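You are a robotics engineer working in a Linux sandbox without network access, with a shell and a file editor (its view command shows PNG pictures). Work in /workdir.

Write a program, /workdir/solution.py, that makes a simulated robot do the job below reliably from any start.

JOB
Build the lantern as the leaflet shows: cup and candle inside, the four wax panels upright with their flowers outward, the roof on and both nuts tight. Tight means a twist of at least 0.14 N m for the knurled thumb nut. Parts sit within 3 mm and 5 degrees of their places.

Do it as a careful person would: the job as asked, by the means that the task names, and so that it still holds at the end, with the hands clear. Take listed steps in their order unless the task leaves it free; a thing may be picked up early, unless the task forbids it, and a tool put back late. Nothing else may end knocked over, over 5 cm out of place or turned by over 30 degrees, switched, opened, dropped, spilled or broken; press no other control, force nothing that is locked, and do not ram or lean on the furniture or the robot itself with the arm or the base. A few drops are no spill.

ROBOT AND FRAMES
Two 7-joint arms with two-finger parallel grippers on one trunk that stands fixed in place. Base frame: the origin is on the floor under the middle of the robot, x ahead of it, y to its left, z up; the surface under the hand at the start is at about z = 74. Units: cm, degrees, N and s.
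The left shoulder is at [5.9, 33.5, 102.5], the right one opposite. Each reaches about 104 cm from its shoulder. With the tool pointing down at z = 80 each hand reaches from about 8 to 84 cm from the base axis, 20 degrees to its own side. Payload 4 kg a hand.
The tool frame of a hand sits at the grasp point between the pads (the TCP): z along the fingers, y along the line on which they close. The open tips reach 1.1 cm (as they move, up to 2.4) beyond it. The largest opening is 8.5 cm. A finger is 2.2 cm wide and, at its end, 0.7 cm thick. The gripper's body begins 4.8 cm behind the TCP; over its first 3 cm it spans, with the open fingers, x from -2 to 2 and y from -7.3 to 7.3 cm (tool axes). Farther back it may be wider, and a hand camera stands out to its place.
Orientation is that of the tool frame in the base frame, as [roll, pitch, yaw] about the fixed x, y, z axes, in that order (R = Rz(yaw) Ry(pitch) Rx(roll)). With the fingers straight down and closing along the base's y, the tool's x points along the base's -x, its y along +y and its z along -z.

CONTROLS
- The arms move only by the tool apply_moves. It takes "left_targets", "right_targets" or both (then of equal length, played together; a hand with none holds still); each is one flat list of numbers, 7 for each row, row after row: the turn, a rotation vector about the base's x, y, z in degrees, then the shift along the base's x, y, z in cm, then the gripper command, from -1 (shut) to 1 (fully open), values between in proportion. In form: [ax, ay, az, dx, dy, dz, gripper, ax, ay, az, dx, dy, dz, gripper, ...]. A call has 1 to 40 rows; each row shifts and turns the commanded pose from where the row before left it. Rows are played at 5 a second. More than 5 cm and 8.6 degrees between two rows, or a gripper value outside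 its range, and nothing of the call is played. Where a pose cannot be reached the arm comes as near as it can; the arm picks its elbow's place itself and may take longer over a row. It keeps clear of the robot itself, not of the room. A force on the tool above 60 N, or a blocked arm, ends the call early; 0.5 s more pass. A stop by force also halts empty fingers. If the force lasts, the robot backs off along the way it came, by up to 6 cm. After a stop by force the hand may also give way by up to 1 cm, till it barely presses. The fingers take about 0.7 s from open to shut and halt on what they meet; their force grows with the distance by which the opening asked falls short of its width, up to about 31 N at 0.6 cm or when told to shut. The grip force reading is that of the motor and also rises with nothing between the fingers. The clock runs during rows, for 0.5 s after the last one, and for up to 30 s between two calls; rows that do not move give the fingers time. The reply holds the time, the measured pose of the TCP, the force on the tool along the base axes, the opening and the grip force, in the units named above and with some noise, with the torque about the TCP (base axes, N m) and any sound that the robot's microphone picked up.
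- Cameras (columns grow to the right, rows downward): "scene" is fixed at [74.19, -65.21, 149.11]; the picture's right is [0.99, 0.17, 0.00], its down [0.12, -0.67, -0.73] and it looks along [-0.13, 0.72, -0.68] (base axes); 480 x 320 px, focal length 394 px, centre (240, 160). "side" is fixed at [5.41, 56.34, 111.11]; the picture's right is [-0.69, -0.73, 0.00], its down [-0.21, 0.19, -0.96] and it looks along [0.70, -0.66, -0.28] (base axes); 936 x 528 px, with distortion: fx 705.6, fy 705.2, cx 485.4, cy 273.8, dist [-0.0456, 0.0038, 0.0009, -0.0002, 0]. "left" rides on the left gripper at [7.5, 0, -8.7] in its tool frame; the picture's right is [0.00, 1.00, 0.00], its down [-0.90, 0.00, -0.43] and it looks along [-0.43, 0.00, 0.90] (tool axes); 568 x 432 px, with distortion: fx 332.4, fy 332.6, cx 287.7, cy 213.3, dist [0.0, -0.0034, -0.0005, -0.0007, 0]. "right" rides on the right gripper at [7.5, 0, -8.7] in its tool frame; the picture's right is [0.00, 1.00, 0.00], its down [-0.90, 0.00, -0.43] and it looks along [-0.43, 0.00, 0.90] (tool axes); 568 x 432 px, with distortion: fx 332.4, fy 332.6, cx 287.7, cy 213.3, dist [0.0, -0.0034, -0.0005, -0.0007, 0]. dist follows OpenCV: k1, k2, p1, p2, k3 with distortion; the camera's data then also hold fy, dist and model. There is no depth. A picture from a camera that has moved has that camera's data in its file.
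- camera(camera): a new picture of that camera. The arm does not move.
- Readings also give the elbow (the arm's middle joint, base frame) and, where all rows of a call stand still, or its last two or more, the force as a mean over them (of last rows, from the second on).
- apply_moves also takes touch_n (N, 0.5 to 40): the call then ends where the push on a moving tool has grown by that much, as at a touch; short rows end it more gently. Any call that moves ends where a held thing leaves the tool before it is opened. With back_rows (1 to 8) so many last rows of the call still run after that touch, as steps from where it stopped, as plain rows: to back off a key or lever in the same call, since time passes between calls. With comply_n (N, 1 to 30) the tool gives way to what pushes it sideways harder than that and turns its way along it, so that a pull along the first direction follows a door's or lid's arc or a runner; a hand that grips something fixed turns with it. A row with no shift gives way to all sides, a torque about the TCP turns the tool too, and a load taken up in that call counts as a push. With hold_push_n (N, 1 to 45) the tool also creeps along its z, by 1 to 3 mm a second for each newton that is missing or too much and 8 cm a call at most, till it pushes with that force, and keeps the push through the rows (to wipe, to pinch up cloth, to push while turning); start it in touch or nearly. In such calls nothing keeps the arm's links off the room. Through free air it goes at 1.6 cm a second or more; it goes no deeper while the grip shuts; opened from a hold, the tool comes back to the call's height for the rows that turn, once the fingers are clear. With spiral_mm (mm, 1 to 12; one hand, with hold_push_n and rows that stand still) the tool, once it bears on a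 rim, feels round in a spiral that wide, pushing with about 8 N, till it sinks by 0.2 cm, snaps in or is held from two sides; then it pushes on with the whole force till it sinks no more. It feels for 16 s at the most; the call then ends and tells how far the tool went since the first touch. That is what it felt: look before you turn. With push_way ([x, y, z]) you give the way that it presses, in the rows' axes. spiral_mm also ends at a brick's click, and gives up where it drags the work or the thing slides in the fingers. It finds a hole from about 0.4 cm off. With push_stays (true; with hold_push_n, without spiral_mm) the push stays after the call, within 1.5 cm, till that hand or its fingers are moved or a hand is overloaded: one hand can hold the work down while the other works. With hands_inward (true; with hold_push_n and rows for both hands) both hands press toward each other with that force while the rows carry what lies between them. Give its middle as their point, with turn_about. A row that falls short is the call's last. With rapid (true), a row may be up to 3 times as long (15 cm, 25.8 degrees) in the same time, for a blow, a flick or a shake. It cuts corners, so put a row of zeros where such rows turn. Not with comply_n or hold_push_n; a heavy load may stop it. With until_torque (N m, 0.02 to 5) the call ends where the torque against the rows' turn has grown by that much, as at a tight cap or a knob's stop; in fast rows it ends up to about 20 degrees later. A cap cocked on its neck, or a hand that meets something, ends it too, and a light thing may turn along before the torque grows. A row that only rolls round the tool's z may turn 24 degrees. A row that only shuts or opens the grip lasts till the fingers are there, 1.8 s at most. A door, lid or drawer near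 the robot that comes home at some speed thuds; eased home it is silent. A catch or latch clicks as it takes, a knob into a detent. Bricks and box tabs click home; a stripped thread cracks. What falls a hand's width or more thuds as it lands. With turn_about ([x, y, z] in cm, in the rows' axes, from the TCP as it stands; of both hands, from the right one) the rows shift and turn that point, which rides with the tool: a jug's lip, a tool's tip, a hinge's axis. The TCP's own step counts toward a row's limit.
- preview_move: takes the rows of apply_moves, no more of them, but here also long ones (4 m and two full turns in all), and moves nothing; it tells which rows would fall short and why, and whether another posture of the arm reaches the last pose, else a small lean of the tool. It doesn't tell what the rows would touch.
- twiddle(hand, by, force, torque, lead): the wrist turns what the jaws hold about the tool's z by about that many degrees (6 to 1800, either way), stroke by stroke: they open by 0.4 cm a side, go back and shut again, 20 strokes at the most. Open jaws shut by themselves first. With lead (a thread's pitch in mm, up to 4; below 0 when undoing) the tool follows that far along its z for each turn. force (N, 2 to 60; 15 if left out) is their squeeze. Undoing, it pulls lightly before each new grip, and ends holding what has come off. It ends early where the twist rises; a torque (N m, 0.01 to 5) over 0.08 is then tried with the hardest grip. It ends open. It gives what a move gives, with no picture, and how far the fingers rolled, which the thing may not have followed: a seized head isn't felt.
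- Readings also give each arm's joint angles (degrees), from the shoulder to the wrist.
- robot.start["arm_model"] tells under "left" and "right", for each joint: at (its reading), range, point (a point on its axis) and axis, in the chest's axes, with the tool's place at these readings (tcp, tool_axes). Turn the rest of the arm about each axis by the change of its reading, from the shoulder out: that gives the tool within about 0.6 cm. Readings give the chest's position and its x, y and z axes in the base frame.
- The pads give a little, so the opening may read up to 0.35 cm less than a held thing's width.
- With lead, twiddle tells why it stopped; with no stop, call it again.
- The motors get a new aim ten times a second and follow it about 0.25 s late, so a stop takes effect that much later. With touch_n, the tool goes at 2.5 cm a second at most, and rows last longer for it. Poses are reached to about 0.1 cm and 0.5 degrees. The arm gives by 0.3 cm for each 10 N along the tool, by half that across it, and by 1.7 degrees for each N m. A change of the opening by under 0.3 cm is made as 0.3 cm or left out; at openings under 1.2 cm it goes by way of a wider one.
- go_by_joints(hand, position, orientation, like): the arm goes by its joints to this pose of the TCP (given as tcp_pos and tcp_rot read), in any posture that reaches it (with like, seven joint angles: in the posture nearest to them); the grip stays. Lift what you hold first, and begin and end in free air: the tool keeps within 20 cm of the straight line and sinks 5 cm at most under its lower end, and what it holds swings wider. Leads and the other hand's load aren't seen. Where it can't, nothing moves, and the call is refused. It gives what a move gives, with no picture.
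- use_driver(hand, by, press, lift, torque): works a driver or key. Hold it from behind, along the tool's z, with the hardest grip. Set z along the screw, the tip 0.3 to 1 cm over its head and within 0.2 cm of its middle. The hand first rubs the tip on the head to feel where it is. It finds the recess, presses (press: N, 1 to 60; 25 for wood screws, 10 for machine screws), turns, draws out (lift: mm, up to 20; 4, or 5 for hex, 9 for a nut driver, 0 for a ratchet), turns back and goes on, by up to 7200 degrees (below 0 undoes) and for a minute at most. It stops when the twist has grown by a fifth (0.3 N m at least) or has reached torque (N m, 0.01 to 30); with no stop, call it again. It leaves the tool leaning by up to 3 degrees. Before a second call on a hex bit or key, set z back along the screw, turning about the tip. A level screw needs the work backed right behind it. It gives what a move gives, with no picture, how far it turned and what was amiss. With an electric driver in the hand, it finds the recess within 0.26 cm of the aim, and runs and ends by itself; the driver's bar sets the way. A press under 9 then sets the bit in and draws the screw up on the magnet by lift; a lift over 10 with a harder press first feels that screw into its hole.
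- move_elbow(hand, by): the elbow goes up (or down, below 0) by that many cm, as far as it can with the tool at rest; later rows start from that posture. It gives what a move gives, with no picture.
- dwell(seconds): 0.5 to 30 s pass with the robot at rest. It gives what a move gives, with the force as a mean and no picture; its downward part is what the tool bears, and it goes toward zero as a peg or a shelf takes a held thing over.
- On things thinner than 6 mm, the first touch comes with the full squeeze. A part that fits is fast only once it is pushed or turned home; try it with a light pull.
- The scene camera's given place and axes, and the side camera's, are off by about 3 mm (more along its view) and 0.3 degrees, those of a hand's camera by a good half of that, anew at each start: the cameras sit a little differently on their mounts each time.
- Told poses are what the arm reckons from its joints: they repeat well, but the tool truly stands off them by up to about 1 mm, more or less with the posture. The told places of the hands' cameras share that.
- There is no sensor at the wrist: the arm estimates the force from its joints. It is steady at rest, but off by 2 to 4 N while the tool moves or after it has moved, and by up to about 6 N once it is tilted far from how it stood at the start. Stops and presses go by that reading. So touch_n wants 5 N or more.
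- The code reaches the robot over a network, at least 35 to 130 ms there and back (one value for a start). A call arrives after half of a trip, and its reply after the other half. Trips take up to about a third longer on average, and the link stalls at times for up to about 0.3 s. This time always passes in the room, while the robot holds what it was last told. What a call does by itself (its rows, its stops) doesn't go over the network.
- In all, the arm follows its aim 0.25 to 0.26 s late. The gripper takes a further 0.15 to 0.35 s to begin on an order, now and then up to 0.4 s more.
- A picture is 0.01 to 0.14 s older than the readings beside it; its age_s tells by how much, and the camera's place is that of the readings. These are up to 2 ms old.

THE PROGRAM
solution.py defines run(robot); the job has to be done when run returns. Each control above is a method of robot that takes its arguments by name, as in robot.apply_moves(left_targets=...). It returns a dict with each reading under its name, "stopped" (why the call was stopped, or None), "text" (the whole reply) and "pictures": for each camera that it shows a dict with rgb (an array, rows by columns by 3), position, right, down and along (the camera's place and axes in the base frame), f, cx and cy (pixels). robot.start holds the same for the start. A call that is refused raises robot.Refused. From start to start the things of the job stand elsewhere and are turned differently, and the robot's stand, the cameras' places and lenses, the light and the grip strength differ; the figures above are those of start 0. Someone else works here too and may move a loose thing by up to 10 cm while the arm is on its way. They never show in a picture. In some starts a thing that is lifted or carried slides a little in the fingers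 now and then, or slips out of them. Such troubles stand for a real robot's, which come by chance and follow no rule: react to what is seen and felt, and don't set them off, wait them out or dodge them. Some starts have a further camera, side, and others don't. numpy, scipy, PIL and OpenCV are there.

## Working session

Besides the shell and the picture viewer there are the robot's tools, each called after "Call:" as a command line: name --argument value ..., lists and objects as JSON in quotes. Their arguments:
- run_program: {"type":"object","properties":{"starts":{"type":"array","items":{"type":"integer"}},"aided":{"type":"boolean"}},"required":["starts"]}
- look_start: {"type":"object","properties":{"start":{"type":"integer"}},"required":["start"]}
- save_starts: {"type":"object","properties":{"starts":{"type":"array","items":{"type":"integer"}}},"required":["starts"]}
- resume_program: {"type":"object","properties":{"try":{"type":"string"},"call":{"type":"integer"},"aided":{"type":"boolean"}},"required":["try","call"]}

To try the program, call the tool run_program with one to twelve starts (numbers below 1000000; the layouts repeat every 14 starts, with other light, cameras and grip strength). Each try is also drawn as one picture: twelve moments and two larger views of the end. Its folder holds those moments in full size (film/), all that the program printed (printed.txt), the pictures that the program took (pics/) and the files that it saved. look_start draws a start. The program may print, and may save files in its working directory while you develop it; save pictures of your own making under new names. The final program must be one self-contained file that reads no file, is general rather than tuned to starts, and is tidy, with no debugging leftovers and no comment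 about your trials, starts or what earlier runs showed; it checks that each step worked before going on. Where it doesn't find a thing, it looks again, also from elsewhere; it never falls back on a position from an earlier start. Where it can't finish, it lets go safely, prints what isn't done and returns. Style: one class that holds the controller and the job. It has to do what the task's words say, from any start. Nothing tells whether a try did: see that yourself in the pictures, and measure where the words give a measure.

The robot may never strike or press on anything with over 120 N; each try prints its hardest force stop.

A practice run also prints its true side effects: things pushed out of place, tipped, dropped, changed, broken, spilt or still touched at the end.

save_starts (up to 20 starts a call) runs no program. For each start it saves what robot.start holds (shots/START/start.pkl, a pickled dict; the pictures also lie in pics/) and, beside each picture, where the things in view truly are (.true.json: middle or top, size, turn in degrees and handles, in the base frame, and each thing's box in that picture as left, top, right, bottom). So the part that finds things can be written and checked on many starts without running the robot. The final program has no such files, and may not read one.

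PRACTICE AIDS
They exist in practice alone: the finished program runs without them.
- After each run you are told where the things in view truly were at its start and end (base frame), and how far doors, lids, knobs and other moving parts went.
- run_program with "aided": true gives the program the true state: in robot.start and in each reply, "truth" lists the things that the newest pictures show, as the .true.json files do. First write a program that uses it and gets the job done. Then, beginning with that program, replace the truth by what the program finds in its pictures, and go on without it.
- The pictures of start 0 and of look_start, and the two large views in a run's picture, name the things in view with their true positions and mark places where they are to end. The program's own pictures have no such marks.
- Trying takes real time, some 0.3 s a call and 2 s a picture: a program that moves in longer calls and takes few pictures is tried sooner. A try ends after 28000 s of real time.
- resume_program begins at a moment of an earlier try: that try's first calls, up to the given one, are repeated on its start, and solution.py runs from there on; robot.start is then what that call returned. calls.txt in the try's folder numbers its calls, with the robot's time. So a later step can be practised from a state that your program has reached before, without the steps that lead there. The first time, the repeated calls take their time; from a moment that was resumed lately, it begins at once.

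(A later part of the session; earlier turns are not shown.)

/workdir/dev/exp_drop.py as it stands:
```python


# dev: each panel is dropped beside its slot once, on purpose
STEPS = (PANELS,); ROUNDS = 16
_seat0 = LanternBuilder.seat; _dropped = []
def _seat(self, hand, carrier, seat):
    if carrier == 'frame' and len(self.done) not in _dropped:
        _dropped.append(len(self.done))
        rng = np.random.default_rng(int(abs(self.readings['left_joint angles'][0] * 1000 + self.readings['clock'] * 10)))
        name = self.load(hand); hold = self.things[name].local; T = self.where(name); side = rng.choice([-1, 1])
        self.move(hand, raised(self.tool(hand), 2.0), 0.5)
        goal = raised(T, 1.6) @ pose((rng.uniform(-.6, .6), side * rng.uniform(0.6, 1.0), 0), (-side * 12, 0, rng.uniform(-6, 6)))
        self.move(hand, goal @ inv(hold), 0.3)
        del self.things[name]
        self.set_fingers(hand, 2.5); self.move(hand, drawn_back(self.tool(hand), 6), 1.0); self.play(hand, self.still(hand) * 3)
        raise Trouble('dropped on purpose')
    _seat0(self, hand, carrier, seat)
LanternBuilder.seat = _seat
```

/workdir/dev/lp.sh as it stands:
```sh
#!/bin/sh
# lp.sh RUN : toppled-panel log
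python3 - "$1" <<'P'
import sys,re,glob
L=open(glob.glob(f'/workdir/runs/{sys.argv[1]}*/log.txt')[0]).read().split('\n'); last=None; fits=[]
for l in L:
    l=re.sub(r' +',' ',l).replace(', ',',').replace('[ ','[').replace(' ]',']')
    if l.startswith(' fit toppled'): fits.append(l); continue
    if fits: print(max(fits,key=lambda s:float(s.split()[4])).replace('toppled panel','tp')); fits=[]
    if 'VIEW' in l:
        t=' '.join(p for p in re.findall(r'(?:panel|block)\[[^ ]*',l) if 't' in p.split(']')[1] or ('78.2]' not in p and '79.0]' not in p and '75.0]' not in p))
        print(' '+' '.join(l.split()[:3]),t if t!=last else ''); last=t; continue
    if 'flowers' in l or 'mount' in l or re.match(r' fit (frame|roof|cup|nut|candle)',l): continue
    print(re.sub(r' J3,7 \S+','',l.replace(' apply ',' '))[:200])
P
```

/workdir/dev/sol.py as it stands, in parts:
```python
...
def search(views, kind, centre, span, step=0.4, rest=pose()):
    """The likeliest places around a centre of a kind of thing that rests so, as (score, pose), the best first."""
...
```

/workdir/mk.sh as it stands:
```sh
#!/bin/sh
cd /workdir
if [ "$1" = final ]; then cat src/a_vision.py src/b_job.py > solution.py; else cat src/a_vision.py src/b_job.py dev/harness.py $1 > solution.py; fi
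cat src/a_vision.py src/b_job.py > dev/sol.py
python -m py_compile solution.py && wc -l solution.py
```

```bash
cd /workdir; ./mk.sh dev/exp_drop.py
```

```text
1712 solution.py
```

Call:
run_program --starts '[2,5,3,9]' --aided true

```text
start 2: the program ran to its end; ended at 1542 s after 730 calls; force stops 0; side effects: none; picture: runs/031_start2/film.png
truly, at the start (base frame, cm): lantern frame middle [56.0, 0.9, 79.0], turned 135.0 degrees; candle cup middle [62.3, 18.0, 75.1], turned 93.0 degrees; votive candle middle [54.0, -15.1, 76.7], turned 150.0 degrees; flower wax panel middle [39.8, 2.4, 78.2], turned -39.0 degrees; flower wax panel middle [42.8, 6.2, 78.2], turned -39.0 degrees; flower wax panel middle [45.8, 9.9, 78.2], turned -39.0 degrees; flower wax panel middle [48.8, 13.7, 78.2], turned -39.0 degrees; lantern roof middle [70.8, -4.2, 76.3], turned -139.0 degrees; knurled thumb nut middle [59.5, 26.9, 74.8], turned 136.0 degrees; knurled thumb nut middle [65.1, 5.2, 74.8], turned 59.0 degrees; slotted panel block middle [44.3, 8.0, 75.0], turned -39.0 degrees
truly, at the end (base frame, cm): lantern frame middle [56.1, 1.0, 79.0], turned 136.0 degrees; candle cup middle [62.3, 18.0, 75.1], turned 93.0 degrees; votive candle middle [54.0, -15.1, 76.7], turned 150.0 degrees; flower wax panel middle [53.1, -2.2, 79.0], turned -44.0 degrees; flower wax panel middle [47.0, -9.0, 77.6], turned -24.0 degrees; flower wax panel middle [59.3, -2.0, 79.0], turned 46.0 degrees; flower wax panel middle [59.2, 4.2, 79.0], turned 136.0 degrees; lantern roof middle [70.8, -4.2, 76.3], turned -139.0 degrees; knurled thumb nut middle [59.5, 26.9, 74.8], turned 136.0 degrees; knurled thumb nut middle [65.1, 5.2, 74.8], turned 59.0 degrees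; slotted panel block middle [44.4, 8.1, 75.0], turned -39.0 degrees
Setback: dropped on purpose.
Setback: there is no way to put the toppled panel 4 where it is needed.
Setback: the toppled panel 4 is no longer where it was.
Setback: the toppled panel 4 is no longer where it was.
Setback: the toppled panel 4 is no longer where it was.
Setback: dropped on purpose.
Setback: dropped on purpose.
Setback: dropped on purpose.
Setback: the panel 3 does not sit right in the fingers.
Setback: the block is no longer where it was.
Setback: the block is no longer where it was.
Setback: the block is no longer where it was.
Setback: the panel 3 was not found.
Setback: the panel 3 was not found.
Not done: panel 3.

start 5: the program ran to its end; ended at 1403 s after 729 calls; force stops 0; side effects: none; picture: runs/031_start5/film.png
truly, at the start (base frame, cm): lantern frame middle [58.8, -5.4, 79.0], turned 166.0 degrees; candle cup middle [74.8, -13.4, 75.1], turned -21.0 degrees; votive candle middle [81.3, -10.0, 76.7], turned 125.0 degrees; flower wax panel middle [42.1, 5.1, 78.2], turned -62.0 degrees; flower wax panel middle [46.4, 7.4, 78.2], turned -62.0 degrees; flower wax panel middle [50.6, 9.6, 78.2], turned -62.0 degrees; flower wax panel middle [54.9, 11.8, 78.2], turned -62.0 degrees; lantern roof middle [70.9, -33.4, 76.3], turned -38.0 degrees; knurled thumb nut middle [57.7, -21.9, 74.8], turned 84.0 degrees; knurled thumb nut middle [36.5, -2.3, 74.8], turned 171.0 degrees; slotted panel block middle [48.5, 8.5, 75.0], turned -62.0 degrees; lantern leaflet middle [86.3, 10.6, 87.3], turned -41.0 degrees
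truly, at the end (base frame, cm): lantern frame middle [58.8, -5.4, 79.0], turned 166.0 degrees; candle cup middle [74.8, -13.4, 75.1], turned -21.0 degrees; votive candle middle [81.3, -10.0, 76.7], turned 125.0 degrees; flower wax panel middle [59.9, -1.1, 79.0], turned 166.0 degrees; flower wax panel middle [47.0, 7.9, 76.2], turned 117.0 degrees; flower wax panel middle [54.5, -4.3, 79.0], turned -104.0 degrees; flower wax panel middle [57.7, -9.7, 79.0], turned -14.0 degrees; lantern roof middle [69.1, -36.0, 76.3], turned -11.0 degrees; knurled thumb nut middle [57.7, -21.9, 74.8], turned 84.0 degrees; knurled thumb nut middle [35.9, -6.0, 74.8], turned 171.0 degrees; slotted panel block middle [48.1, 8.5, 75.0], turned -63.0 degrees; lantern leaflet middle [87.3, 12.4, 87.3], turned -46.0 degrees
Setback: dropped on purpose.
Setback: dropped on purpose.
Setback: dropped on purpose.
Setback: stopped in row 6 (left hand): the held thing left the tool; the commanded pose is now the measured one.
Setback: the panel 4 slipped out of the fingers.
Setback: the panel 3 is no longer where it was.
Setback: dropped on purpose.
Setback: the panel 3 does not go into its seat.
Setback: stopped in row 7 (left hand): the held thing left the tool; the commanded pose is now the measured one.
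The hands could not be put away: the panel 3 slipped out of the fingers.
Not done: panel 3.

start 3: the program ran to its end; ended at 641 s after 286 calls; force stops 0; side effects: none; picture: runs/031_start3/film.png
truly, at the start (base frame, cm): lantern frame middle [60.0, 0.0, 79.0], turned -58.0 degrees; candle cup middle [71.6, -29.1, 75.1], turned -77.0 degrees; votive candle middle [71.2, 5.1, 76.7], turned 126.0 degrees; flower wax panel middle [49.4, 10.0, 78.2], turned -28.0 degrees; flower wax panel middle [51.7, 14.3, 78.2], turned -28.0 degrees; flower wax panel middle [53.9, 18.5, 78.2], turned -28.0 degrees; flower wax panel middle [56.2, 22.8, 78.2], turned -28.0 degrees; lantern roof middle [79.3, -13.1, 76.3], turned 161.0 degrees; knurled thumb nut middle [34.5, 4.5, 74.8], turned 148.0 degrees; knurled thumb nut middle [46.3, -6.6, 74.8], turned -38.0 degrees; slotted panel block middle [52.8, 16.4, 75.0], turned -28.0 degrees; lantern leaflet middle [84.0, 20.3, 87.3], turned -50.0 degrees
truly, at the end (base frame, cm): lantern frame middle [57.7, -2.1, 79.0], turned -59.0 degrees; candle cup middle [71.6, -29.1, 75.1], turned -77.0 degrees; votive candle middle [71.2, 5.1, 76.7], turned 126.0 degrees; flower wax panel middle [46.5, 5.7, 75.3], turned -31.0 degrees; flower wax panel middle [51.7, 14.3, 78.2], turned -28.0 degrees; flower wax panel middle [54.0, 18.6, 78.2], turned 152.0 degrees; flower wax panel middle [54.0, -4.4, 79.0], turned -59.0 degrees; lantern roof middle [79.3, -13.1, 76.3], turned 161.0 degrees; knurled thumb nut middle [34.5, 4.5, 74.8], turned 148.0 degrees; knurled thumb nut middle [46.3, -6.6, 74.8], turned -38.0 degrees; slotted panel block middle [52.8, 16.4, 75.0], turned -28.0 degrees; lantern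 leaflet middle [84.0, 20.3, 87.3], turned -50.0 degrees
Setback: dropped on purpose.
Setback: dropped on purpose.
Setback: there is no way to put the toppled panel 4 where it is needed.
Setback: there is no way to put the toppled panel 4 where it is needed.
Setback: there is no way to put the toppled panel 4 where it is needed.
Not done: panel 2, panel 3, panel 4.

start 9: the program ran to its end; ended at 1035 s after 530 calls; force stops 0; side effects: none; picture: runs/031_start9/film.png
truly, at the start (base frame, cm): lantern frame middle [61.0, -22.5, 79.0], turned -133.0 degrees; candle cup middle [59.9, -6.6, 75.1], turned 62.0 degrees; votive candle middle [63.1, 6.4, 76.7], turned 1.0 degrees; flower wax panel middle [39.1, 11.1, 78.2], turned -73.0 degrees; flower wax panel middle [43.7, 12.5, 78.2], turned -73.0 degrees; flower wax panel middle [48.3, 13.8, 78.2], turned -73.0 degrees; flower wax panel middle [52.9, 15.2, 78.2], turned -73.0 degrees; lantern roof middle [74.9, -14.1, 76.3], turned -110.0 degrees; knurled thumb nut middle [64.9, -0.5, 74.8], turned 128.0 degrees; knurled thumb nut middle [54.4, -3.7, 74.8], turned 168.0 degrees; slotted panel block middle [46.0, 13.2, 75.0], turned -73.0 degrees; lantern leaflet middle [80.1, 18.0, 87.3], turned -39.0 degrees
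truly, at the end (base frame, cm): lantern frame middle [44.2, -6.8, 79.0], turned -145.0 degrees; candle cup middle [59.9, -6.6, 75.1], turned 62.0 degrees; votive candle middle [63.1, 6.4, 76.7], turned 1.0 degrees; flower wax panel middle [41.7, -3.1, 79.0], turned -145.0 degrees; flower wax panel middle [46.7, -10.4, 79.0], turned 35.0 degrees; flower wax panel middle [40.6, -9.4, 79.0], turned -55.0 degrees; flower wax panel middle [43.7, 12.4, 76.2], turned 106.0 degrees; lantern roof middle [74.9, -14.1, 76.3], turned -110.0 degrees; knurled thumb nut middle [64.9, -0.5, 74.8], turned 128.0 degrees; knurled thumb nut middle [54.4, -3.7, 74.8], turned 168.0 degrees; slotted panel block middle [46.2, 13.2, 75.0], turned -73.0 degrees; lantern leaflet middle [80.1, 18.0, 87.3], turned -39.0 degrees
Setback: dropped on purpose.
Setback: dropped on purpose.
Setback: dropped on purpose.
Setback: dropped on purpose.
Setback: the panel 1 is no longer where it was.
Setback: the panel 1 is no longer where it was.
Setback: the panel 1 is no longer where it was.
Setback: the panel 1 is no longer where it was.
Setback: the panel 1 is no longer where it was.
Not done: panel 1.
```

```bash
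cd /workdir && cat > dev/lq.sh <<'P'
#!/bin/sh
# lq.sh RUN : events of a toppled-panel log, numbered as in lp.sh
/workdir/dev/lp.sh $1 > /tmp/l.txt
grep -n "^ [>!]\|fit tp\|VIEW [0-9]* p" /tmp/l.txt | grep -v "survey\|ready_frame\|let_go\|inspect\|> install\|! install\|! tip\|> tip\|seat .* frame\|calibrate" | sed -e 's/#[0-9]* //' -e 's/panel\[[^ ]*78.2\]y[-0-9]*t[0-9] *//g' -e 's/panel\[[^ ]*,8[0-9].[0-9]\]y[-0-9]* *$//' -e 's/d \[[^]]*\] r \[[^]]*\] -> //' -e 's/toppled panel/tp/' -e 's/find_toppled_panel/FIND/' | grep -v "VIEW [0-9]* *$" | cut -c1-130
P
chmod +x dev/lq.sh; dev/lq.sh 031_start5 | awk -F: '$1>380' | head -70
```

```text
406: > FIND 4 recs panel 4
413: fit tp sup 0.90 n 374 <[70.12 -22.89 73.92] y26.7 t1.6>
416: > pick right tp 4 <[68.78 -23.55 75.42] y27.5 t66.5>
419: fit tp sup 0.57 n 210 <[70.12 -22.9 73.92] y27.2 t1.6>
422: fit tp sup 0.62 n 232 <[70.12 -22.89 73.92] y26.7 t1.6>
427: > seat right block <[0. 7.2 0.6] y0.0 t0.0>
429: VIEW 66 panel[42.2,5.1,88.0]y-62t2
446: VIEW 67 panel[42.3,5.2,88.4]y-62t1
526: > pick left panel 2 <[50.64 9.55 81.61] y-62.4 t0.1>
568: > pick left panel 1 <[54.87 11.79 81.61] y-62.3 t0.2>
593: VIEW 81 panel[59.7,14.5,75.3]y-60t106
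623: > FIND 4 recs panel 4
631: fit tp sup 0.95 n 331 <[59.58 14.48 74.95] y30.4 t15.4>
634: > shift tp 4 fn
635: > pick left tp 4 <[59.95 14.66 76.54] y29.9 t14.6>
638: fit tp sup 0.87 n 230 <[59.59 14.46 74.95] y-149.6 t15.4>
641: fit tp sup 0.89 n 250 <[59.6 14.45 74.95] y-149.6 t15.4>
646: > set_down left <[66. 6. 74.] y75.4 t0.0> 12.00
656: VIEW 90 panel[66.0,6.1,74.2]y165t90
686: > FIND 4 recs panel 4
694: fit tp sup 0.90 n 377 <[65.99 6.1 73.94] y75.3 t0.5>
697: > shift tp 4 fn
698: > pick left tp 4 <[65.86 5.6 75.32] y75.3 t0.6>
701: fit tp sup 0.73 n 230 <[66.02 6.09 73.94] y75.3 t0.6>
704: fit tp sup 0.76 n 249 <[66.02 6.09 73.94] y75.4 t0.6>
709: > set_down left <[59. 22. 74.] y-59.7 t0.0> 11.50
719: VIEW 99 panel[59.1,21.9,74.2]y30t90
749: > FIND 4 recs panel 4
757: fit tp sup 0.92 n 374 <[59.04 21.93 73.93] y120.1 t0.3>
760: > pick left tp 4 <[58.39 23.05 75.58] y-60.0 t49.7>
763: fit tp sup 0.83 n 221 <[59.03 21.92 73.93] y-59.9 t0.3>
766: fit tp sup 0.88 n 243 <[59.04 21.93 73.93] y-60.0 t0.3>
771: > seat left block <[0. -2.4 0.6] y0.0 t0.0>
773: VIEW 108 panel[50.6,9.7,88.1]y118t4
835: > pick right panel 1 <[50.62 9.64 81.61] y117.9 t0.1>
876: > pick right panel 3 <[46.37 7.33 81.61] y117.8 t0.2>
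900: VIEW 121 panel[50.7,9.3,76.2]y-61t90
928: > FIND 4 recs panel 4
936: fit tp sup 0.96 n 320 <[50.59 9.34 75.94] y29.6 t1.6>
939: > pick left tp 4 <[51.71 10.03 77.57] y-152.3 t50.3>
945: fit tp sup 0.84 n 174 <[50.6 9.33 75.94] y-150.3 t1.6>
948: fit tp sup 0.87 n 197 <[50.6 9.32 75.94] y-150.3 t1.6>
954: > seat left block <[0. -2.4 0.6] y0.0 t0.0>
973: VIEW 131 panel[50.7,9.6,88.3]y118t1
990: ! seat: stopped in row 6 (left hand): the held thing left the tool; the commanded pose is now the measured one
992: > put_back left
993: > seat left block <[0. -2.4 0.6] y0.0 t0.0>
995: ! seat: the panel 4 slipped out of the fingers
996: ! put_back: the panel 4 slipped out of the fingers
1002: VIEW 132 panel[47.4,7.9,76.2]y117t90
1025: > pick right panel 4 <[42.13 5. 81.61] y118.1 t0.3>
1043: VIEW 138 panel[59.8,-1.0,88.3]y166 panel[47.4,7.9,76.2]y117t90
1058: VIEW 139 panel[47.4,7.9,76.2]y117t90
1066: > pick right panel 3 <[46.17 7.11 81.61] y117.3 t0.6>
1072: ! pick: the panel 3 is no longer where it was
1102: > FIND 4 recs panel 3
1110: fit tp sup 0.97 n 307 <[47.41 7.89 75.9] y-152.6 t1.9>
1113: > pick left tp 3 <[48.63 8.48 77.5] y-151.2 t51.6>
1117: fit tp sup 0.87 n 159 <[47.41 7.9 75.9] y-152.9 t1.9>
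1120: fit tp sup 0.92 n 178 <[47.41 7.89 75.9] y-152.8 t1.9>
1126: > seat left block <[0. -2.4 0.6] y0.0 t0.0>
1128: VIEW 151 panel[50.7,9.5,87.7]y-63t178
1145: VIEW 152 panel[50.4,9.7,88.3]y-63t179
1163: VIEW 153 panel[50.5,9.7,88.3]y-62t179
1180: VIEW 154 panel[50.4,9.8,88.3]y-62t180
1202: VIEW 155 80
1219: > pick right panel 3 <[50.26 9.64 81.61] y-62.4 t0.1>
1244: VIEW 161 panel[55.0,12.2,76.2]y-63t90
1269: > FIND 4 recs panel 3
1277: fit tp sup 0.97 n 319 <[54.94 12.23 75.93] y-153.0 t0.4>
```

```bash
cd /workdir && dev/lq.sh 031_start9 | tail -32; echo; dev/lq.sh 031_start3 | tail -9; echo; dev/lq.sh 031_start2 | awk -F: '$1<420 || $1>700' | head -80
```

```text
510: VIEW 71 panel[48.5,13.9,88.0]y107t1
554: > pick right panel 4 <[39.23 11.01 81.62] y107.1 t1.1>
595: > pick left panel 3 <[43.8 12.4 81.61] y-73.0 t0.8>
623: VIEW 83 panel[39.0,11.1,76.2]y-69t90
678: > FIND 10 recs panel 3
686: fit tp sup 0.97 n 317 <[38.96 11.15 75.92] y-158.9 t0.5>
689: > shift tp 3 fn
690: > pick right tp 3 <[38.5 10.98 77.31] y21.1 t0.5>
695: fit tp sup 0.93 n 162 <[38.96 11.15 75.92] y20.9 t0.5>
698: fit tp sup 0.78 n 176 <[38.96 11.15 75.92] y20.8 t0.5>
703: > set_down right <[55. -17. 74.] y66.1 t0.0> 11.50
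712: VIEW 98 panel[55.0,-17.0,74.2]y-23t90
739: > FIND 4 recs panel 3
746: fit tp sup 0.95 n 374 <[55.01 -16.96 73.94] y66.9 t1.0>
749: > pick right tp 3 <[54.46 -18.27 75.51] y66.5 t64.0>
752: fit tp sup 0.86 n 209 <[55.05 -16.97 73.94] y66.8 t1.0>
755: fit tp sup 0.71 n 230 <[55.06 -16.97 73.94] y67.1 t1.0>
760: > seat right block <[0. 7.2 0.6] y0.0 t0.0>
762: VIEW 107 panel[39.2,11.0,88.3]y-73t1
825: > pick left panel 3 <[39.31 11.04 81.61] y-72.1 t0.8>
867: > pick left panel 1 <[48.47 13.94 81.61] y-72.2 t0.4>
893: VIEW 120 panel[43.7,12.4,76.2]y106t90
913: > pick left panel 1 <[42.53 11.96 81.52] y-73.7 t7.3>
921: ! pick: the panel 1 is no longer where it was
947: > pick right panel 1 <[42.59 11.96 81.52] y106.3 t6.9>
954: ! pick: the panel 1 is no longer where it was
980: > pick left panel 1 <[42.56 12.02 81.52] y-73.9 t7.4>
988: ! pick: the panel 1 is no longer where it was
1014: > pick right panel 1 <[42.57 11.98 81.52] y106.3 t7.1>
1021: ! pick: the panel 1 is no longer where it was
1047: > pick left panel 1 <[42.55 11.99 81.52] y-73.6 t7.2>
1055: ! pick: the panel 1 is no longer where it was

488: fit tp sup 0.91 n 407 <[46.54 5.76 75.05] y58.3 t18.1>
491: > shift tp 4 fn
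492: ! shift: there is no way to put the tp 4 where it is needed
528: > FIND 4 recs panel 4
536: fit tp sup 0.91 n 366 <[46.52 5.71 75.05] y58.2 t19.0>
573: > FIND 10 recs panel 4
581: fit tp sup 0.92 n 373 <[46.54 5.74 75.04] y-121.8 t17.9>
584: > shift tp 4 fn
585: ! shift: there is no way to put the tp 4 where it is needed

45: > pick left panel 3 <[42.77 6.28 81.61] y-38.6 t0.1>
73: VIEW 12 panel[40.3,4.2,79.1]y-39t34
106: > FIND 4 recs panel 4
114: fit tp sup 0.94 n 234 <[40.22 4.02 78.86] y51.5 t55.7>
154: > FIND 10 recs panel 4
162: fit tp sup 1.00 n 8 <[40.05 4.08 73.96] y51.5 t0.5>
165: > shift tp 4 fn
166: ! shift: there is no way to put the tp 4 where it is needed
204: > FIND 4 recs panel 4
212: fit tp sup 0.86 n 237 <[40.16 3.96 78.89] y51.4 t54.6>
251: > FIND 10 recs panel 4
259: fit tp sup 0.93 n 238 <[40.2 4.02 78.84] y51.5 t55.7>
262: > pick right tp 4 <[40.49 4.38 80.91] y51.4 t9.3>
266: fit tp sup 0.37 n 202 <[40.2 4.03 78.84] y53.8 t55.7>
267: ! pick: the tp 4 is no longer where it was
305: > FIND 4 recs panel 4
313: fit tp sup 0.92 n 238 <[40.2 4.01 78.88] y51.5 t55.5>
353: > FIND 10 recs panel 4
361: fit tp sup 0.93 n 236 <[40.2 4.03 78.89] y51.5 t55.7>
364: > pick right tp 4 <[40.48 4.38 80.96] y51.4 t9.3>
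369: fit tp sup 0.40 n 205 <[40.19 4.03 78.89] y53.2 t55.7>
370: ! pick: the tp 4 is no longer where it was
408: > FIND 4 recs panel 4
416: fit tp sup 0.93 n 227 <[40.21 4.02 78.89] y51.3 t55.7>
701: > pick left panel 1 <[48.82 13.71 81.61] y-38.6 t0.2>
727: VIEW 115 panel[51.7,18.8,74.2]y-39t90
757: > FIND 4 recs panel 3
765: fit tp sup 0.93 n 290 <[51.66 18.84 73.88] y51.3 t0.2>
768: > pick left tp 3 <[52.48 19.85 75.52] y-128.7 t49.9>
772: fit tp sup 0.76 n 221 <[51.68 18.82 73.88] y-128.7 t0.2>
775: fit tp sup 0.81 n 244 <[51.66 18.83 73.88] y-128.7 t0.2>
780: > seat left block <[0. -7.2 0.6] y0.0 t0.0>
866: > pick left panel 2 <[45.82 10.05 81.61] y-38.7 t0.5>
908: > pick right panel 3 <[42.76 6.32 81.61] y141.1 t0.2>
935: VIEW 143 panel[45.4,10.2,76.2]y141t90
963: > FIND 4 recs panel 3
971: fit tp sup 0.98 n 284 <[45.45 10.22 75.92] y51.4 t0.8>
974: > shift tp 3 fn
975: > pick left tp 3 <[45.82 10.68 77.36] y-128.6 t5.3>
978: fit tp sup 0.95 n 168 <[45.45 10.22 75.91] y-128.6 t0.3>
981: fit tp sup 0.88 n 183 <[45.44 10.23 75.91] y-128.5 t0.3>
986: > set_down left <[70. 12. 74.] y-38.6 t0.0> 11.50
995: VIEW 152 panel[70.1,11.9,74.2]y-129t90
1022: > FIND 4 recs panel 3
1030: fit tp sup 0.94 n 376 <[70.12 11.95 73.88] y141.2 t0.4>
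1033: > pick left tp 3 <[69.1 12.78 75.51] y-38.5 t50.1>
1036: fit tp sup 0.82 n 223 <[70.1 11.93 73.88] y-39.0 t0.4>
1039: fit tp sup 0.91 n 243 <[70.1 11.93 73.88] y-38.8 t0.4>
1044: > seat left block <[0. 2.4 0.6] y0.0 t0.0>
1046: VIEW 161 panel[42.9,6.3,88.0]y-38t1
1080: VIEW 163 panel[42.9,6.4,88.3]y-38t1
1140: > pick left panel 1 <[48.84 13.94 81.61] y-38.6 t0.1>
1182: > pick right panel 3 <[42.88 6.32 81.61] y142.3 t0.1>
1209: VIEW 176 panel[46.3,10.0,76.2]y-41t90
1234: > FIND 4 recs panel 3
1242: fit tp sup 0.91 n 349 <[46.33 10.01 75.97] y48.7 t1.7>
1245: > pick left tp 3 <[47.16 11.03 77.59] y-133.3 t50.4>
1249: fit tp sup 0.70 n 163 <[46.35 10. 75.97] y-131.1 t1.7>
1252: fit tp sup 0.73 n 189 <[46.34 10. 75.97] y-130.9 t1.7>
1257: > seat left block <[0. -7.2 0.6] y0.0 t0.0>
1269: ! seat: the panel 3 does not sit right in the fingers
1271: > put_back left
1272: > seat left block <[0. -7.2 0.6] y0.0 t0.0>
1274: VIEW 186 panel[48.7,13.8,88.1]y143t1
1284: ! seat: the block is no longer where it was
1285: ! put_back: the block is no longer where it was
1286: > set_down left <[51. 25. 74.] y113.6 t0.0> 12.00
1296: VIEW 187 panel[47.3,23.3,74.2]y115t90
1320: > FIND 4 recs panel 3
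1328: fit tp sup 0.95 n 373 <[47.32 23.33 73.9] y25.1 t0.6>
1331: > pick left tp 3 <[48.48 23.89 75.55] y-155.6 t49.5>
1335: fit tp sup 0.67 n 218 <[47.32 23.33 73.9] y-154.8 t0.8>
1338: fit tp sup 0.94 n 243 <[47.32 23.33 73.9] y-154.8 t0.8>
1343: > seat left block <[0. -7.2 0.6] y0.0 t0.0>
1346: VIEW 196 panel[49.0,13.9,87.9]y-38t179
1356: ! seat: the block is no longer where it was
1358: > put_back left
1359: > seat left block <[0. -7.2 0.6] y0.0 t0.0>
1361: VIEW 197 panel[48.9,13.9,88.2]y-38t179
1371: ! seat: the block is no longer where it was
```

```bash
cd /workdir && python - <<'P'
import re
last={}
for i,l in enumerate(open('runs/031_start5/log.txt')):
    if 'VIEW' in l:
        for k,c,y in re.findall(r'(leaflet|roof|nut|block)(\[[^\]]*\])y(-?\d+)',l):
            c=eval(c); key=k+('b' if k=='nut' and c[0]<45 else '')
            if key in last and (max(abs(a-b) for a,b in zip(c,last[key][0]))>0.25): print(last[key][1],i,l.split()[:3],key,last[key][0],c,y)
            last[key]=(c,i)
P
dev/lp.sh 031_start9 | sed -n '893,903p;913,921p' | cut -c1-150; dev/lp.sh 031_start2 | sed -n '1257,1269p;1274,1284p' | cut -c1-170; grep "fit block" runs/031_start2/log.txt | tail -22 | cut -c1-100
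```

```text
230 245 ['#99', 'VIEW', '30'] roof [70.9, -33.4, 76.3] [69.1, -36.0, 76.3] -11
384 400 ['#154', 'VIEW', '48'] nutb [36.5, -2.3, 74.8] [35.9, -6.0, 74.8] 171
1161 1179 ['#462', 'VIEW', '128'] leaflet [86.3, 10.6, 87.3] [87.3, 12.4, 87.3] -46
1381 1390 ['#554', 'VIEW', '151'] block [48.5, 8.4, 75.0] [48.2, 8.5, 75.0] -63
 #459 VIEW 120 panel[43.7,12.4,76.2]y106t90
 #460 l n9 t895.6 p[72.63,11.96,106.03] r[-179.9,-25.0,-18.2] F[0.0,-0.3,1.8] w8.53 g0.1 
 #461 VIEW 121 
 #462 l n13 t899.0 p[47.04,33.54,104.06] r[-180.0,-0.1,0.2] F[1.0,-1.7,1.3] w8.53 g0.0 
 #463 r n9 t901.4 p[54.22,-14.04,105.95] r[-179.9,-12.1,21.9] F[-2.1,-0.3,-0.4] w8.53 g0.0 
 #464 VIEW 122 
 #465 r n11 t904.4 p[79.35,-13.9,106.09] r[179.9,-24.9,15.0] F[-3.1,-0.5,-1.1] w8.53 g0.1 
 #466 VIEW 123 
 fit block sup 0.67 n 793 d [0.16 -0.02 0.] r [-0. -0. 2.31] -> <[46.16 13.18 74.] y107.3 t0.0>
 fit panel sup 0.14 n 80 d [-0.34 -0.36 -0.] r [0.69 -2.22 -0.85] -> <[52.69 14.97 74.6] y106.5 t2.3>
 fit panel sup 0.33 n 81 d [0.88 -0.51 0.05] r [-1.53 4.92 -0.1] -> <[53.91 14.82 74.65] y107.2 t1.2>
 > pick left panel 1 <[42.53 11.96 81.52] y-73.7 t7.3>
 #467 r n14 t910.0 p[46.99,-33.61,104.04] r[-179.9,0.0,0.0] F[-2.4,0.8,-1.3] w8.53 g0.0 
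 #468 l n14 t913.5 p[41.83,11.77,87.08] r[-172.9,0.3,-73.7] F[-1.2,-0.1,0.8] w8.53 g0.1 
 #469 l n1 t915.7 p[41.83,11.79,87.1] r[-172.9,0.3,-73.7] F[-1.2,0.0,0.9] w2.08 g0.0 
 #470 VIEW 124 
 fit panel sup 0.05 n 74 d [0.12 0.03 0.02] r [-0.27 0.84 0.13] -> <[43.51 12.26 74.58] y106.5 t6.4>
 fit panel sup 0.04 n 78 d [-0.09 0.05 -0.01] r [0.18 -0.59 -0.03] -> <[43.3 12.27 74.55] y106.3 t11.9>
 fit panel sup 0.08 n 78 d [0.07 -0.13 0.] r [0.02 -0.11 0.11] -> <[43.45 12.1 74.56] y106.5 t3.4>
 ! pick: the panel 1 is no longer where it was
 > seat left block <[0. -7.2 0.6] y0.0 t0.0>
 #605 l n40 t1252.3 p[49.67,14.89,89.51] r[-179.6,40.2,51.5] F[0.8,0.1,1.1] w7.84 g41.3 L<[48.64 13.65 84.52] y141.2 t0.3>
 #606 l n1 t1253.0 p[49.67,14.89,89.5] r[-179.6,40.1,51.5] F[0.8,0.1,1.1] w7.84 g41.8 L<[48.65 13.66 84.51] y141.2 t0.3>
 #607 VIEW 185 panel[48.6,13.6,88.0]y143
 fit panel sup 0.29 n 251 d [-1.14 -1.48 -0.09] r [-18.9 15.25 0.02] -> <[48.59 13.53 84.44] y141.1 t0.4>
 fit panel sup 0.45 n 242 d [-0.76 -0.97 -0.03] r [-10.91 9.41 0.42] -> <[48.61 13.59 84.41] y141.5 t1.9>
 fit panel sup 0.45 n 243 d [-0.4 -0.52 -0.02] r [-4.78 4.5 0.36] -> <[48.61 13.59 84.41] y141.5 t1.8>
 fit panel sup 0.45 n 245 d [-0.06 -0.1 -0.11] r [0.22 0.14 0.66] -> <[48.59 13.56 84.4] y141.9 t0.6>
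 fit panel sup 0.45 n 241 d [0.29 0.34 -0.26] r [6.67 -4.89 0.49] -> <[48.59 13.56 84.4] y141.8 t0.8>
 fit panel sup 0.45 n 248 d [0.62 0.75 -0.49] r [12.71 -9.73 0.45] -> <[48.59 13.56 84.4] y141.8 t0.6>
 fit panel sup 0.38 n 322 d [0.93 1.12 -0.78] r [18.06 -14.47 0.29] -> <[48.59 13.54 84.42] y141.6 t0.8>
 fit panel sup 0.39 n 317 d [0.01 0.02 0.01] r [0.23 -0.26 0.29] -> <[48.6 13.58 84.41] y142.1 t0.7>
 ! seat: the panel 3 does not sit right in the fingers
 #609 VIEW 186 panel[48.7,13.8,88.1]y143t1
 fit panel sup 0.24 n 239 d [-1.12 -1.45 -0.88] r [-18.11 14.72 -0.07] -> <[48.72 13.71 83.79] y141.3 t0.6>
 fit panel sup 0.45 n 250 d [-0.75 -0.96 -0.02] r [-10.77 9.31 0.24] -> <[48.73 13.75 84.56] y141.5 t1.8>
 fit panel sup 0.45 n 250 d [-0.39 -0.52 -0.02] r [-4.76 4.48 0.28] -> <[48.73 13.75 84.56] y141.6 t1.5>
 fit panel sup 0.45 n 250 d [-0.03 -0.07 -0.1] r [1.41 -0.47 0.29] -> <[48.73 13.74 84.56] y141.6 t1.4>
 fit panel sup 0.45 n 250 d [0.31 0.36 -0.25] r [7.53 -5.37 0.32] -> <[48.73 13.74 84.56] y141.6 t1.2>
 fit panel sup 0.46 n 247 d [0.64 0.77 -0.49] r [13.5 -10.17 0.36] -> <[48.72 13.74 84.56] y141.7 t0.9>
 fit panel sup 0.46 n 251 d [0.95 1.14 -0.79] r [19.29 -14.97 0.32] -> <[48.72 13.72 84.56] y141.6 t0.4>
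 fit panel sup 0.45 n 250 d [0.01 0.01 -0.] r [0.55 -0.31 -0.03] -> <[48.73 13.75 84.56] y141.6 t1.5>
 fit block sup 0.33 n 288 d [0.06 -0.12 -0.] r [-0. 0. -0.06] -> <[44.38 8.11 74.] y141.5 t0.0>
 ! seat: the block is no longer where it was
      fit block sup 0.55 n 1487 d [-0.15  0.14  0.  ] r [ 0.   -0.   -3.62] -> <[44.25  8.14 74.  ] 
      fit block sup 0.67 n 762 d [ 0.32  0.14 -0.  ] r [-0.   0.   1.3] -> <[44.32  8.14 74.  ] y141
      fit block sup 0.53 n 190 d [-0.02 -0.01 -0.  ] r [-0.    0.   -0.07] -> <[44.3   8.14 74.  ] y
      fit block sup 0.59 n 189 d [ 0.   -0.03 -0.  ] r [-0.    0.    0.01] -> <[44.3   8.11 74.  ] y
      fit block sup 0.62 n 757 d [ 0.32 -0.19 -0.  ] r [ 0.   -0.   -3.61] -> <[44.32  8.21 74.  ] y
      fit block sup 0.63 n 1483 d [-0.1  -0.22 -0.  ] r [ 0.   -0.    1.39] -> <[44.3   8.18 74.  ] 
      fit block sup 0.59 n 757 d [-0.03 -0.23 -0.  ] r [ 0.   -0.    1.41] -> <[44.37  8.17 74.  ] y
      fit block sup 0.73 n 756 d [-0.08 -0.24  0.  ] r [ 0.   -0.    1.23] -> <[44.32  8.16 74.  ] y
      fit block sup 0.52 n 239 d [ 0.09  0.01 -0.  ] r [ 0.   -0.    0.03] -> <[44.42  8.17 74.  ] y
      fit block sup 0.51 n 236 d [ 0.01  0.03 -0.  ] r [ 0.   -0.    0.04] -> <[44.43  8.2  74.  ] y
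      fit block sup 0.49 n 235 d [-0.01 -0.01 -0.  ] r [ 0.   -0.    0.03] -> <[44.42  8.19 74.  ] y
      fit block sup 0.52 n 235 d [-0.01 -0.03 -0.  ] r [ 0.   -0.   -0.02] -> <[44.41  8.16 74.  ] y
      fit block sup 0.65 n 757 d [-0.05 -0.15 -0.  ] r [0.   0.   1.57] -> <[44.35  8.25 74.  ] y141
      fit block sup 0.65 n 751 d [-0.08 -0.18  0.  ] r [ 0.   -0.    1.56] -> <[44.32  8.22 74.  ] y
      fit block sup 0.33 n 288 d [ 0.06 -0.12 -0.  ] r [-0.    0.   -0.06] -> <[44.38  8.11 74.  ] y
      fit block sup 0.77 n 758 d [-0.03 -0.21 -0.  ] r [ 0.  -0.   1.5] -> <[44.37  8.19 74.  ] y141
      fit block sup 0.38 n 260 d [ 0.03 -0.09 -0.  ] r [-0.    0.    0.11] -> <[44.4   8.09 74.  ] y
      fit block sup 0.37 n 292 d [ 0.11  0.02 -0.  ] r [-0.    0.    0.06] -> <[44.48  8.2  74.  ] y
      fit block sup 0.80 n 752 d [ 0.   -0.24  0.  ] r [ 0.   -0.    1.51] -> <[44.4   8.16 74.  ] y
      fit block sup 0.79 n 1474 d [-0.03 -0.26 -0.  ] r [ 0.   -0.    1.41] -> <[44.37  8.14 74.  ] 
      fit block sup 0.76 n 757 d [-0.07 -0.2   0.  ] r [ 0.  -0.   1.5] -> <[44.33  8.2  74.  ] y141
      fit block sup 0.78 n 1487 d [-0.04 -0.23  0.  ] r [ 0.   -0.    1.46] -> <[44.36  8.17 74.  ] 
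```

```bash
cd /workdir && f(){ sed -n "$1p" runs/031_start5/log.txt | sed -e 's/\(VIEW [0-9]*\) .*/\1/' -e 's/  */ /g' -e 's/, /,/g' -e 's/ apply / /' | grep -v "fit " | cut -c1-190; echo; }; f 222,246; f 376,401; f 1156,1180
```

```text
 > shift toppled panel 4 fn
 > pick right roof <[ 70.99 -33.39 78.59] y6.9 t0.0>
 #82 l n13 t198.8 p[46.98,33.55,104.02] r[-179.7,-0.3,0.2] F[-1.2,0.8,0.2] w8.52 g0.0 J3,7 -16.3,-4.1 
 #83 go_by l n0 t200.4 p[46.87,33.54,104.0] r[-179.8,0.1,0.3] F[-0.8,0.9,0.4] w8.52 g0.1 J3,7 -1.8,0.0 
 #84 r n13 t203.6 p[71.01,-33.36,83.85] r[-179.9,0.2,6.7] F[0.5,-0.8,0.2] w8.52 g0.2 J3,7 0.3,7.3 
 #85 r n1 t204.9 p[71.0,-33.36,83.85] r[-179.9,0.2,6.7] F[0.5,-0.8,0.3] w5.04 g0.0 J3,7 0.3,7.3 
 #86 VIEW 28
 #87 r n2 t206.1 p[70.94,-33.37,82.42] r[-179.9,0.2,6.7] F[0.7,-1.7,0.5] w4.99 g0.1 J3,7 0.3,7.3 
 #88 VIEW 29
 #89 r n7 t208.2 p[70.91,-33.4,79.36] r[-179.8,-0.3,7.2] F[0.1,-1.4,0.9] w4.99 g0.0 J3,7 0.1,7.9 
 #90 r n1 t209.0 p[70.97,-33.41,79.0] r[-179.8,-0.3,7.2] F[0.6,-1.3,0.7] w4.99 g0.0 J3,7 0.1,7.9 
 #91 r n1 t209.8 p[70.96,-33.32,78.57] r[-179.8,-0.3,7.2] F[0.2,-2.0,0.9] w5.04 g0.1 J3,7 0.1,7.8 
 #92 r n1 t211.5 p[70.95,-33.32,78.61] r[179.7,-0.4,7.2] F[0.4,-1.4,1.7] w3.4 g31.8 J3,7 0.3,7.6 
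 > set_down right <[ 69. -36. 74.] y79.9 t0.0> 1.50
 #93 r n7 t213.5 p[68.99,-36.04,80.11] r[-179.7,-0.5,34.8] F[1.1,-0.9,-1.3] w3.4 g31.6 J3,7 -6.6,34.6 L<[ 68.97 -36.02 75.5 ] y79.8 t0.3>
 #94 r n8 t215.7 p[69.07,-36.01,78.6] r[179.8,-0.4,34.8] F[-0.2,-0.5,4.2] w3.4 g31.8 J3,7 -6.2,34.2 L<[ 69.07 -36.03 73.99] y79.8 t0.2>
 > let_go right roof
 #95 r n1 t217.7 p[69.07,-36.02,78.6] r[179.9,-0.3,34.8] F[-0.5,-1.1,-0.3] w5.04 g0.0 J3,7 -6.2,34.2 
 #96 r n7 t219.7 p[69.07,-35.99,83.63] r[179.8,-0.3,34.8] F[-0.3,-1.1,0.3] w5.04 g0.1 J3,7 -6.5,34.4 
 > survey
 #97 r n12 t222.7 p[46.77,-33.5,103.94] r[-179.9,0.2,0.4] F[0.1,-1.7,1.2] w5.04 g0.1 J3,7 -0.9,1.3 
 #98 l n9 t225.1 p[51.91,13.97,105.99] r[179.7,-12.2,-23.0] F[0.6,1.0,1.2] w8.52 g0.0 J3,7 -11.7,-2.5 
 #99 VIEW 30

 > shift toppled panel 4 fn
 > pick right nut 2 <[36.51 -2.25 76.89] y90.0 t0.0>
 #136 l n13 t320.1 p[46.86,33.5,104.02] r[179.9,-0.2,0.1] F[-0.7,0.6,1.2] w8.52 g0.1 J3,7 -16.5,-3.7 
 #137 go_by l n0 t321.6 p[46.97,33.53,103.97] r[-179.9,0.2,0.1] F[-0.3,0.4,0.8] w8.52 g0.1 J3,7 -1.5,0.3 
 #138 r n17 t325.6 p[36.47,-2.31,81.08] r[-179.8,0.2,89.6] F[-0.7,-0.8,0.9] w8.52 g0.1 J3,7 -21.9,25.6 
 #139 r n1 t327.0 p[36.47,-2.32,81.1] r[-179.9,0.1,89.9] F[-0.3,-0.7,1.0] w3.67 g0.1 J3,7 -22.0,25.8 
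 #140 VIEW 46
 #141 r n2 t328.1 p[36.49,-2.2,79.54] r[-179.8,0.2,89.9] F[-0.1,-2.6,1.7] w3.67 g0.0 J3,7 -21.0,24.9 
 #142 VIEW 47
 #143 r n4 t329.6 p[36.46,-2.3,77.7] r[179.7,0.0,89.9] F[0.4,-0.7,1.3] w3.67 g0.0 J3,7 -19.4,23.6 
 #144 r n1 t330.4 p[36.52,-2.26,77.34] r[179.6,0.0,89.9] F[0.3,-1.7,0.6] w3.67 g0.1 J3,7 -19.2,23.4 
 #145 r n1 t331.2 p[36.51,-2.37,76.84] r[179.7,0.0,89.9] F[-0.6,-1.7,0.3] w3.67 g0.0 J3,7 -18.8,23.2 
 #146 r n1 t332.0 p[36.51,-2.28,76.89] r[179.6,0.0,89.9] F[-0.7,-1.7,0.1] w3.67 g0.2 J3,7 -18.8,23.1 
 #147 r n1 t333.1 p[36.48,-2.26,76.89] r[179.8,-0.3,89.9] F[-0.3,-0.9,0.0] w2.08 g31.7 J3,7 -19.1,23.4 
 > set_down right <[36. -6. 74.] y-0.0 t0.0> 3.09
 #148 r n6 t334.9 p[35.99,-6.0,79.99] r[179.7,-0.3,89.9] F[0.7,0.3,0.1] w2.08 g31.3 J3,7 -21.4,27.0 L<[36.01 -6.02 77.1 ] y-0.1 t0.3>
 #149 r n12 t337.9 p[35.96,-5.96,76.87] r[-179.8,-0.1,90.4] F[-1.0,-2.4,7.9] w2.08 g31.7 J3,7 -19.1,25.8 L<[35.95 -5.99 73.98] y0.4 t0.3>
 > let_go right nut 2
 #150 r n1 t339.5 p[35.95,-5.96,76.87] r[-179.7,-0.1,90.4] F[-0.1,-1.3,0.9] w3.67 g0.0 J3,7 -19.3,25.9 
 #151 r n6 t341.3 p[36.02,-6.03,80.8] r[-179.7,-0.2,90.4] F[-0.3,-1.1,0.1] w3.67 g0.0 J3,7 -22.6,28.4 
 > survey
 #152 r n18 t345.5 p[46.81,-33.47,104.0] r[-179.9,0.0,-0.3] F[-0.6,-0.7,1.5] w3.67 g0.1 J3,7 -3.2,-0.2 
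 #153 l n9 t347.9 p[51.87,13.95,105.97] r[180.0,-12.3,-23.0] F[-0.5,1.1,0.8] w8.52 g0.0 J3,7 -11.4,-2.8 
 #154 VIEW 48

 #453 r n14 t914.5 p[46.79,-33.56,103.98] r[-179.8,0.0,-0.3] F[-0.6,-2.7,1.3] w8.52 g0.0 J3,7 -6.0,-0.7 
 #454 l n22 t919.4 p[50.85,8.84,91.08] r[-179.9,0.0,-149.0] F[0.8,-1.3,1.7] w8.52 g0.0 J3,7 -35.3,101.7 
 #455 VIEW 125
 #456 l n19 t923.9 p[50.9,8.82,91.03] r[179.8,0.2,-28.9] F[-0.3,-0.8,1.0] w8.52 g0.0 J3,7 -4.9,-1.6 
 #457 VIEW 126
 #458 l n19 t928.4 p[50.73,8.73,91.01] r[-179.8,-0.1,91.3] F[-0.7,-0.3,2.0] w8.52 g0.1 J3,7 25.5,-106.2 
 #459 VIEW 127
 flowers side -1 0.00 area 498
 flowers side 1 0.00 area 0
 > ready_frame
 > tip toppled panel 4
 > pick left toppled panel 4 <[51.71 10.03 77.57] y-152.3 t50.3>
 #460 l n40 t938.1 p[54.09,11.28,84.43] r[-177.1,-49.8,-153.0] F[3.6,-1.6,3.8] w8.52 g0.1 J3,7 -70.7,117.8 
 TEXT the left forearm leant on something,up to 10 N
 #461 l n3 t939.3 p[54.03,11.37,79.65] r[-177.5,-50.0,-152.5] F[4.3,-2.3,2.2] w8.52 g0.1 J3,7 -70.7,119.7 
 TEXT the left forearm leant on something,up to 17 N
 #462 VIEW 128
```

```bash
cd /workdir && python - <<'P'
import re,glob,numpy as np
T=[];F=[]
for d in glob.glob('runs/031*')+glob.glob('runs/026*')+glob.glob('runs/028*'):
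    L=open(d+'/log.txt').read().split('\n'); truth=[]
    for i,l in enumerate(L):
        if l.startswith('  > survey'): truth=[]
        if 'VIEW' in l: truth+=[eval(c) for c,y,t in re.findall(r'panel(\[[^\]]*\])y(-?\d+)(t\d+)?',l) if int(t[1:] or 0)<9 or int(t[1:])>170]
        if 'fit block' in l and re.search(r' n (\d+)',l) and int(re.search(r' n (\d+)',l).group(1))>500:
            j=i+1
            while all('fit panel' in L[j+k] for k in range(3)):
                fs=[(float(q.split()[3]),int(q.split()[5]),[float(x) for x in re.search(r'<\[([^\]]*)\]',q).group(1).split()]) for q in L[j:j+3]]
                s,n,p=max(fs); j+=3
                if abs(p[2]-74.6)>.2: break
                real=any(abs(c[2]-78.2)<.15 and np.hypot(c[0]-p[0],c[1]-p[1])<1.2 for c in truth)
                (T if real else F).append((s,n))
print(len(T),sorted(T)[:25]); print(len(F),sorted(F)[::-1][:25])
P
```

```text
0 []
0 []
```

```bash
cd /workdir && python - <<'P'
import re,glob,numpy as np
T=[];F=[]
for d in glob.glob('runs/031*')+glob.glob('runs/026*')+glob.glob('runs/028*'):
    L=open(d+'/log.txt').read().split('\n'); truth=[]; on=False; fs=[]
    for i,l in enumerate(L):
        if l.startswith('  > '): on=l.startswith('  > survey'); fs=[]
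        if l.startswith('  > survey'): truth=[]
        if 'VIEW' in l: truth+=[eval(c) for c,y,t in re.findall(r'panel(\[[^\]]*\])y(-?\d+)(t\d+)?',l) if int(t[1:] or 0)<9 or int(t[1:])>170]
        if on and 'fit panel' in l:
            fs.append((float(l.split()[3]),int(l.split()[5]),[float(x) for x in re.search(r'<\[([^\]]*)\]',l).group(1).split()]))
            if len(fs)==3:
                s,n,p=max(fs); fs=[]
                if abs(p[2]-74.6)>.2: continue
                real=any(abs(c[2]-78.2)<.15 and np.hypot(c[0]-p[0],c[1]-p[1])<1.2 for c in truth)
                (T if real else F).append((s,n))
print(len(T),sorted(T)[:25]); print(len(F),sorted(F)[::-1][:25])
P
```

```text
221 [(0.61, 111), (0.64, 83), (0.65, 110), (0.67, 114), (0.68, 65), (0.69, 84), (0.7, 115), (0.71, 64), (0.71, 165), (0.72, 66), (0.73, 64), (0.73, 65), (0.73, 66), (0.75, 112), (0.76, 94), (0.76, 123), (0.78, 174), (0.8, 153), (0.81, 66), (0.81, 67), (0.82, 64), (0.84, 65), (0.84, 82), (0.84, 94), (0.84, 104)]
186 [(0.6, 43), (0.58, 45), (0.56, 41), (0.54, 45), (0.49, 45), (0.48, 71), (0.48, 65), (0.47, 67), (0.47, 67), (0.47, 44), (0.46, 67), (0.46, 45), (0.45, 45), (0.44, 68), (0.44, 68), (0.44, 66), (0.44, 48), (0.43, 70), (0.43, 63), (0.43, 52), (0.43, 52), (0.43, 51), (0.43, 49), (0.42, 52), (0.41, 70)]
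```

```bash
cd /workdir && python - <<'P'
import re,glob,numpy as np
T=[];F=[];B=[]
for d in sum((glob.glob(f'runs/{r}*') for r in ('019','020','021','025')),[]):
    L=open(d+'/log.txt').read().split('\n'); truth=[]; on=False; fs=[]
    for i,l in enumerate(L):
        if l.startswith('  > '): on=l.startswith('  > survey'); fs=[]
        if l.startswith('  > survey'): truth=[]
        if 'VIEW' in l: truth+=[eval(c) for c,y,t in re.findall(r'panel(\[[^\]]*\])y(-?\d+)(t\d+)?',l) if int(t[1:] or 0)<9 or int(t[1:])>170]
        if on and 'fit block' in l: B.append(float(l.split()[3]))
        if on and 'fit panel' in l:
            fs.append((float(l.split()[3]),int(l.split()[5]),[float(x) for x in re.search(r'<\[([^\]]*)\]',l).group(1).split()]))
            if len(fs)==3:
                s,n,p=max(fs); fs=[]
                if abs(p[2]-74.6)>.2: continue
                real=any(abs(c[2]-78.2)<.15 and np.hypot(c[0]-p[0],c[1]-p[1])<1.2 for c in truth)
                (T if real else F).append((s,n))
print(len(T),sorted(T)[:25]); print(len(F),sorted(F)[::-1][:15]); print(sorted(B)[:10])
P
grep -n -A9 "def find_panels" dev/b_v8.py
```

```text
0 []
0 []
[0.38, 0.39, 0.39, 0.4, 0.4, 0.41, 0.41, 0.41, 0.41, 0.42]
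360:    def find_panels(self, views, names):
361-        """Finds the panels that stand in the block."""
362-        names = iter(names)
363-        for y in SLOTS:
364-            poses = [self.where('block') @ pose((0, y, SLOT_FLOOR)) @ lean for lean in STRAYS['block'].starts]
365-            shares = np.round([likeness(views, 'panel', T) for T in poses], 1)
366-            if shares.max() > 0.6 and (name := next(names, None)):
367-                self.record(name, poses[shares.argmax()], 'block')
368-
369-    def face_panel(self, views, name):
```

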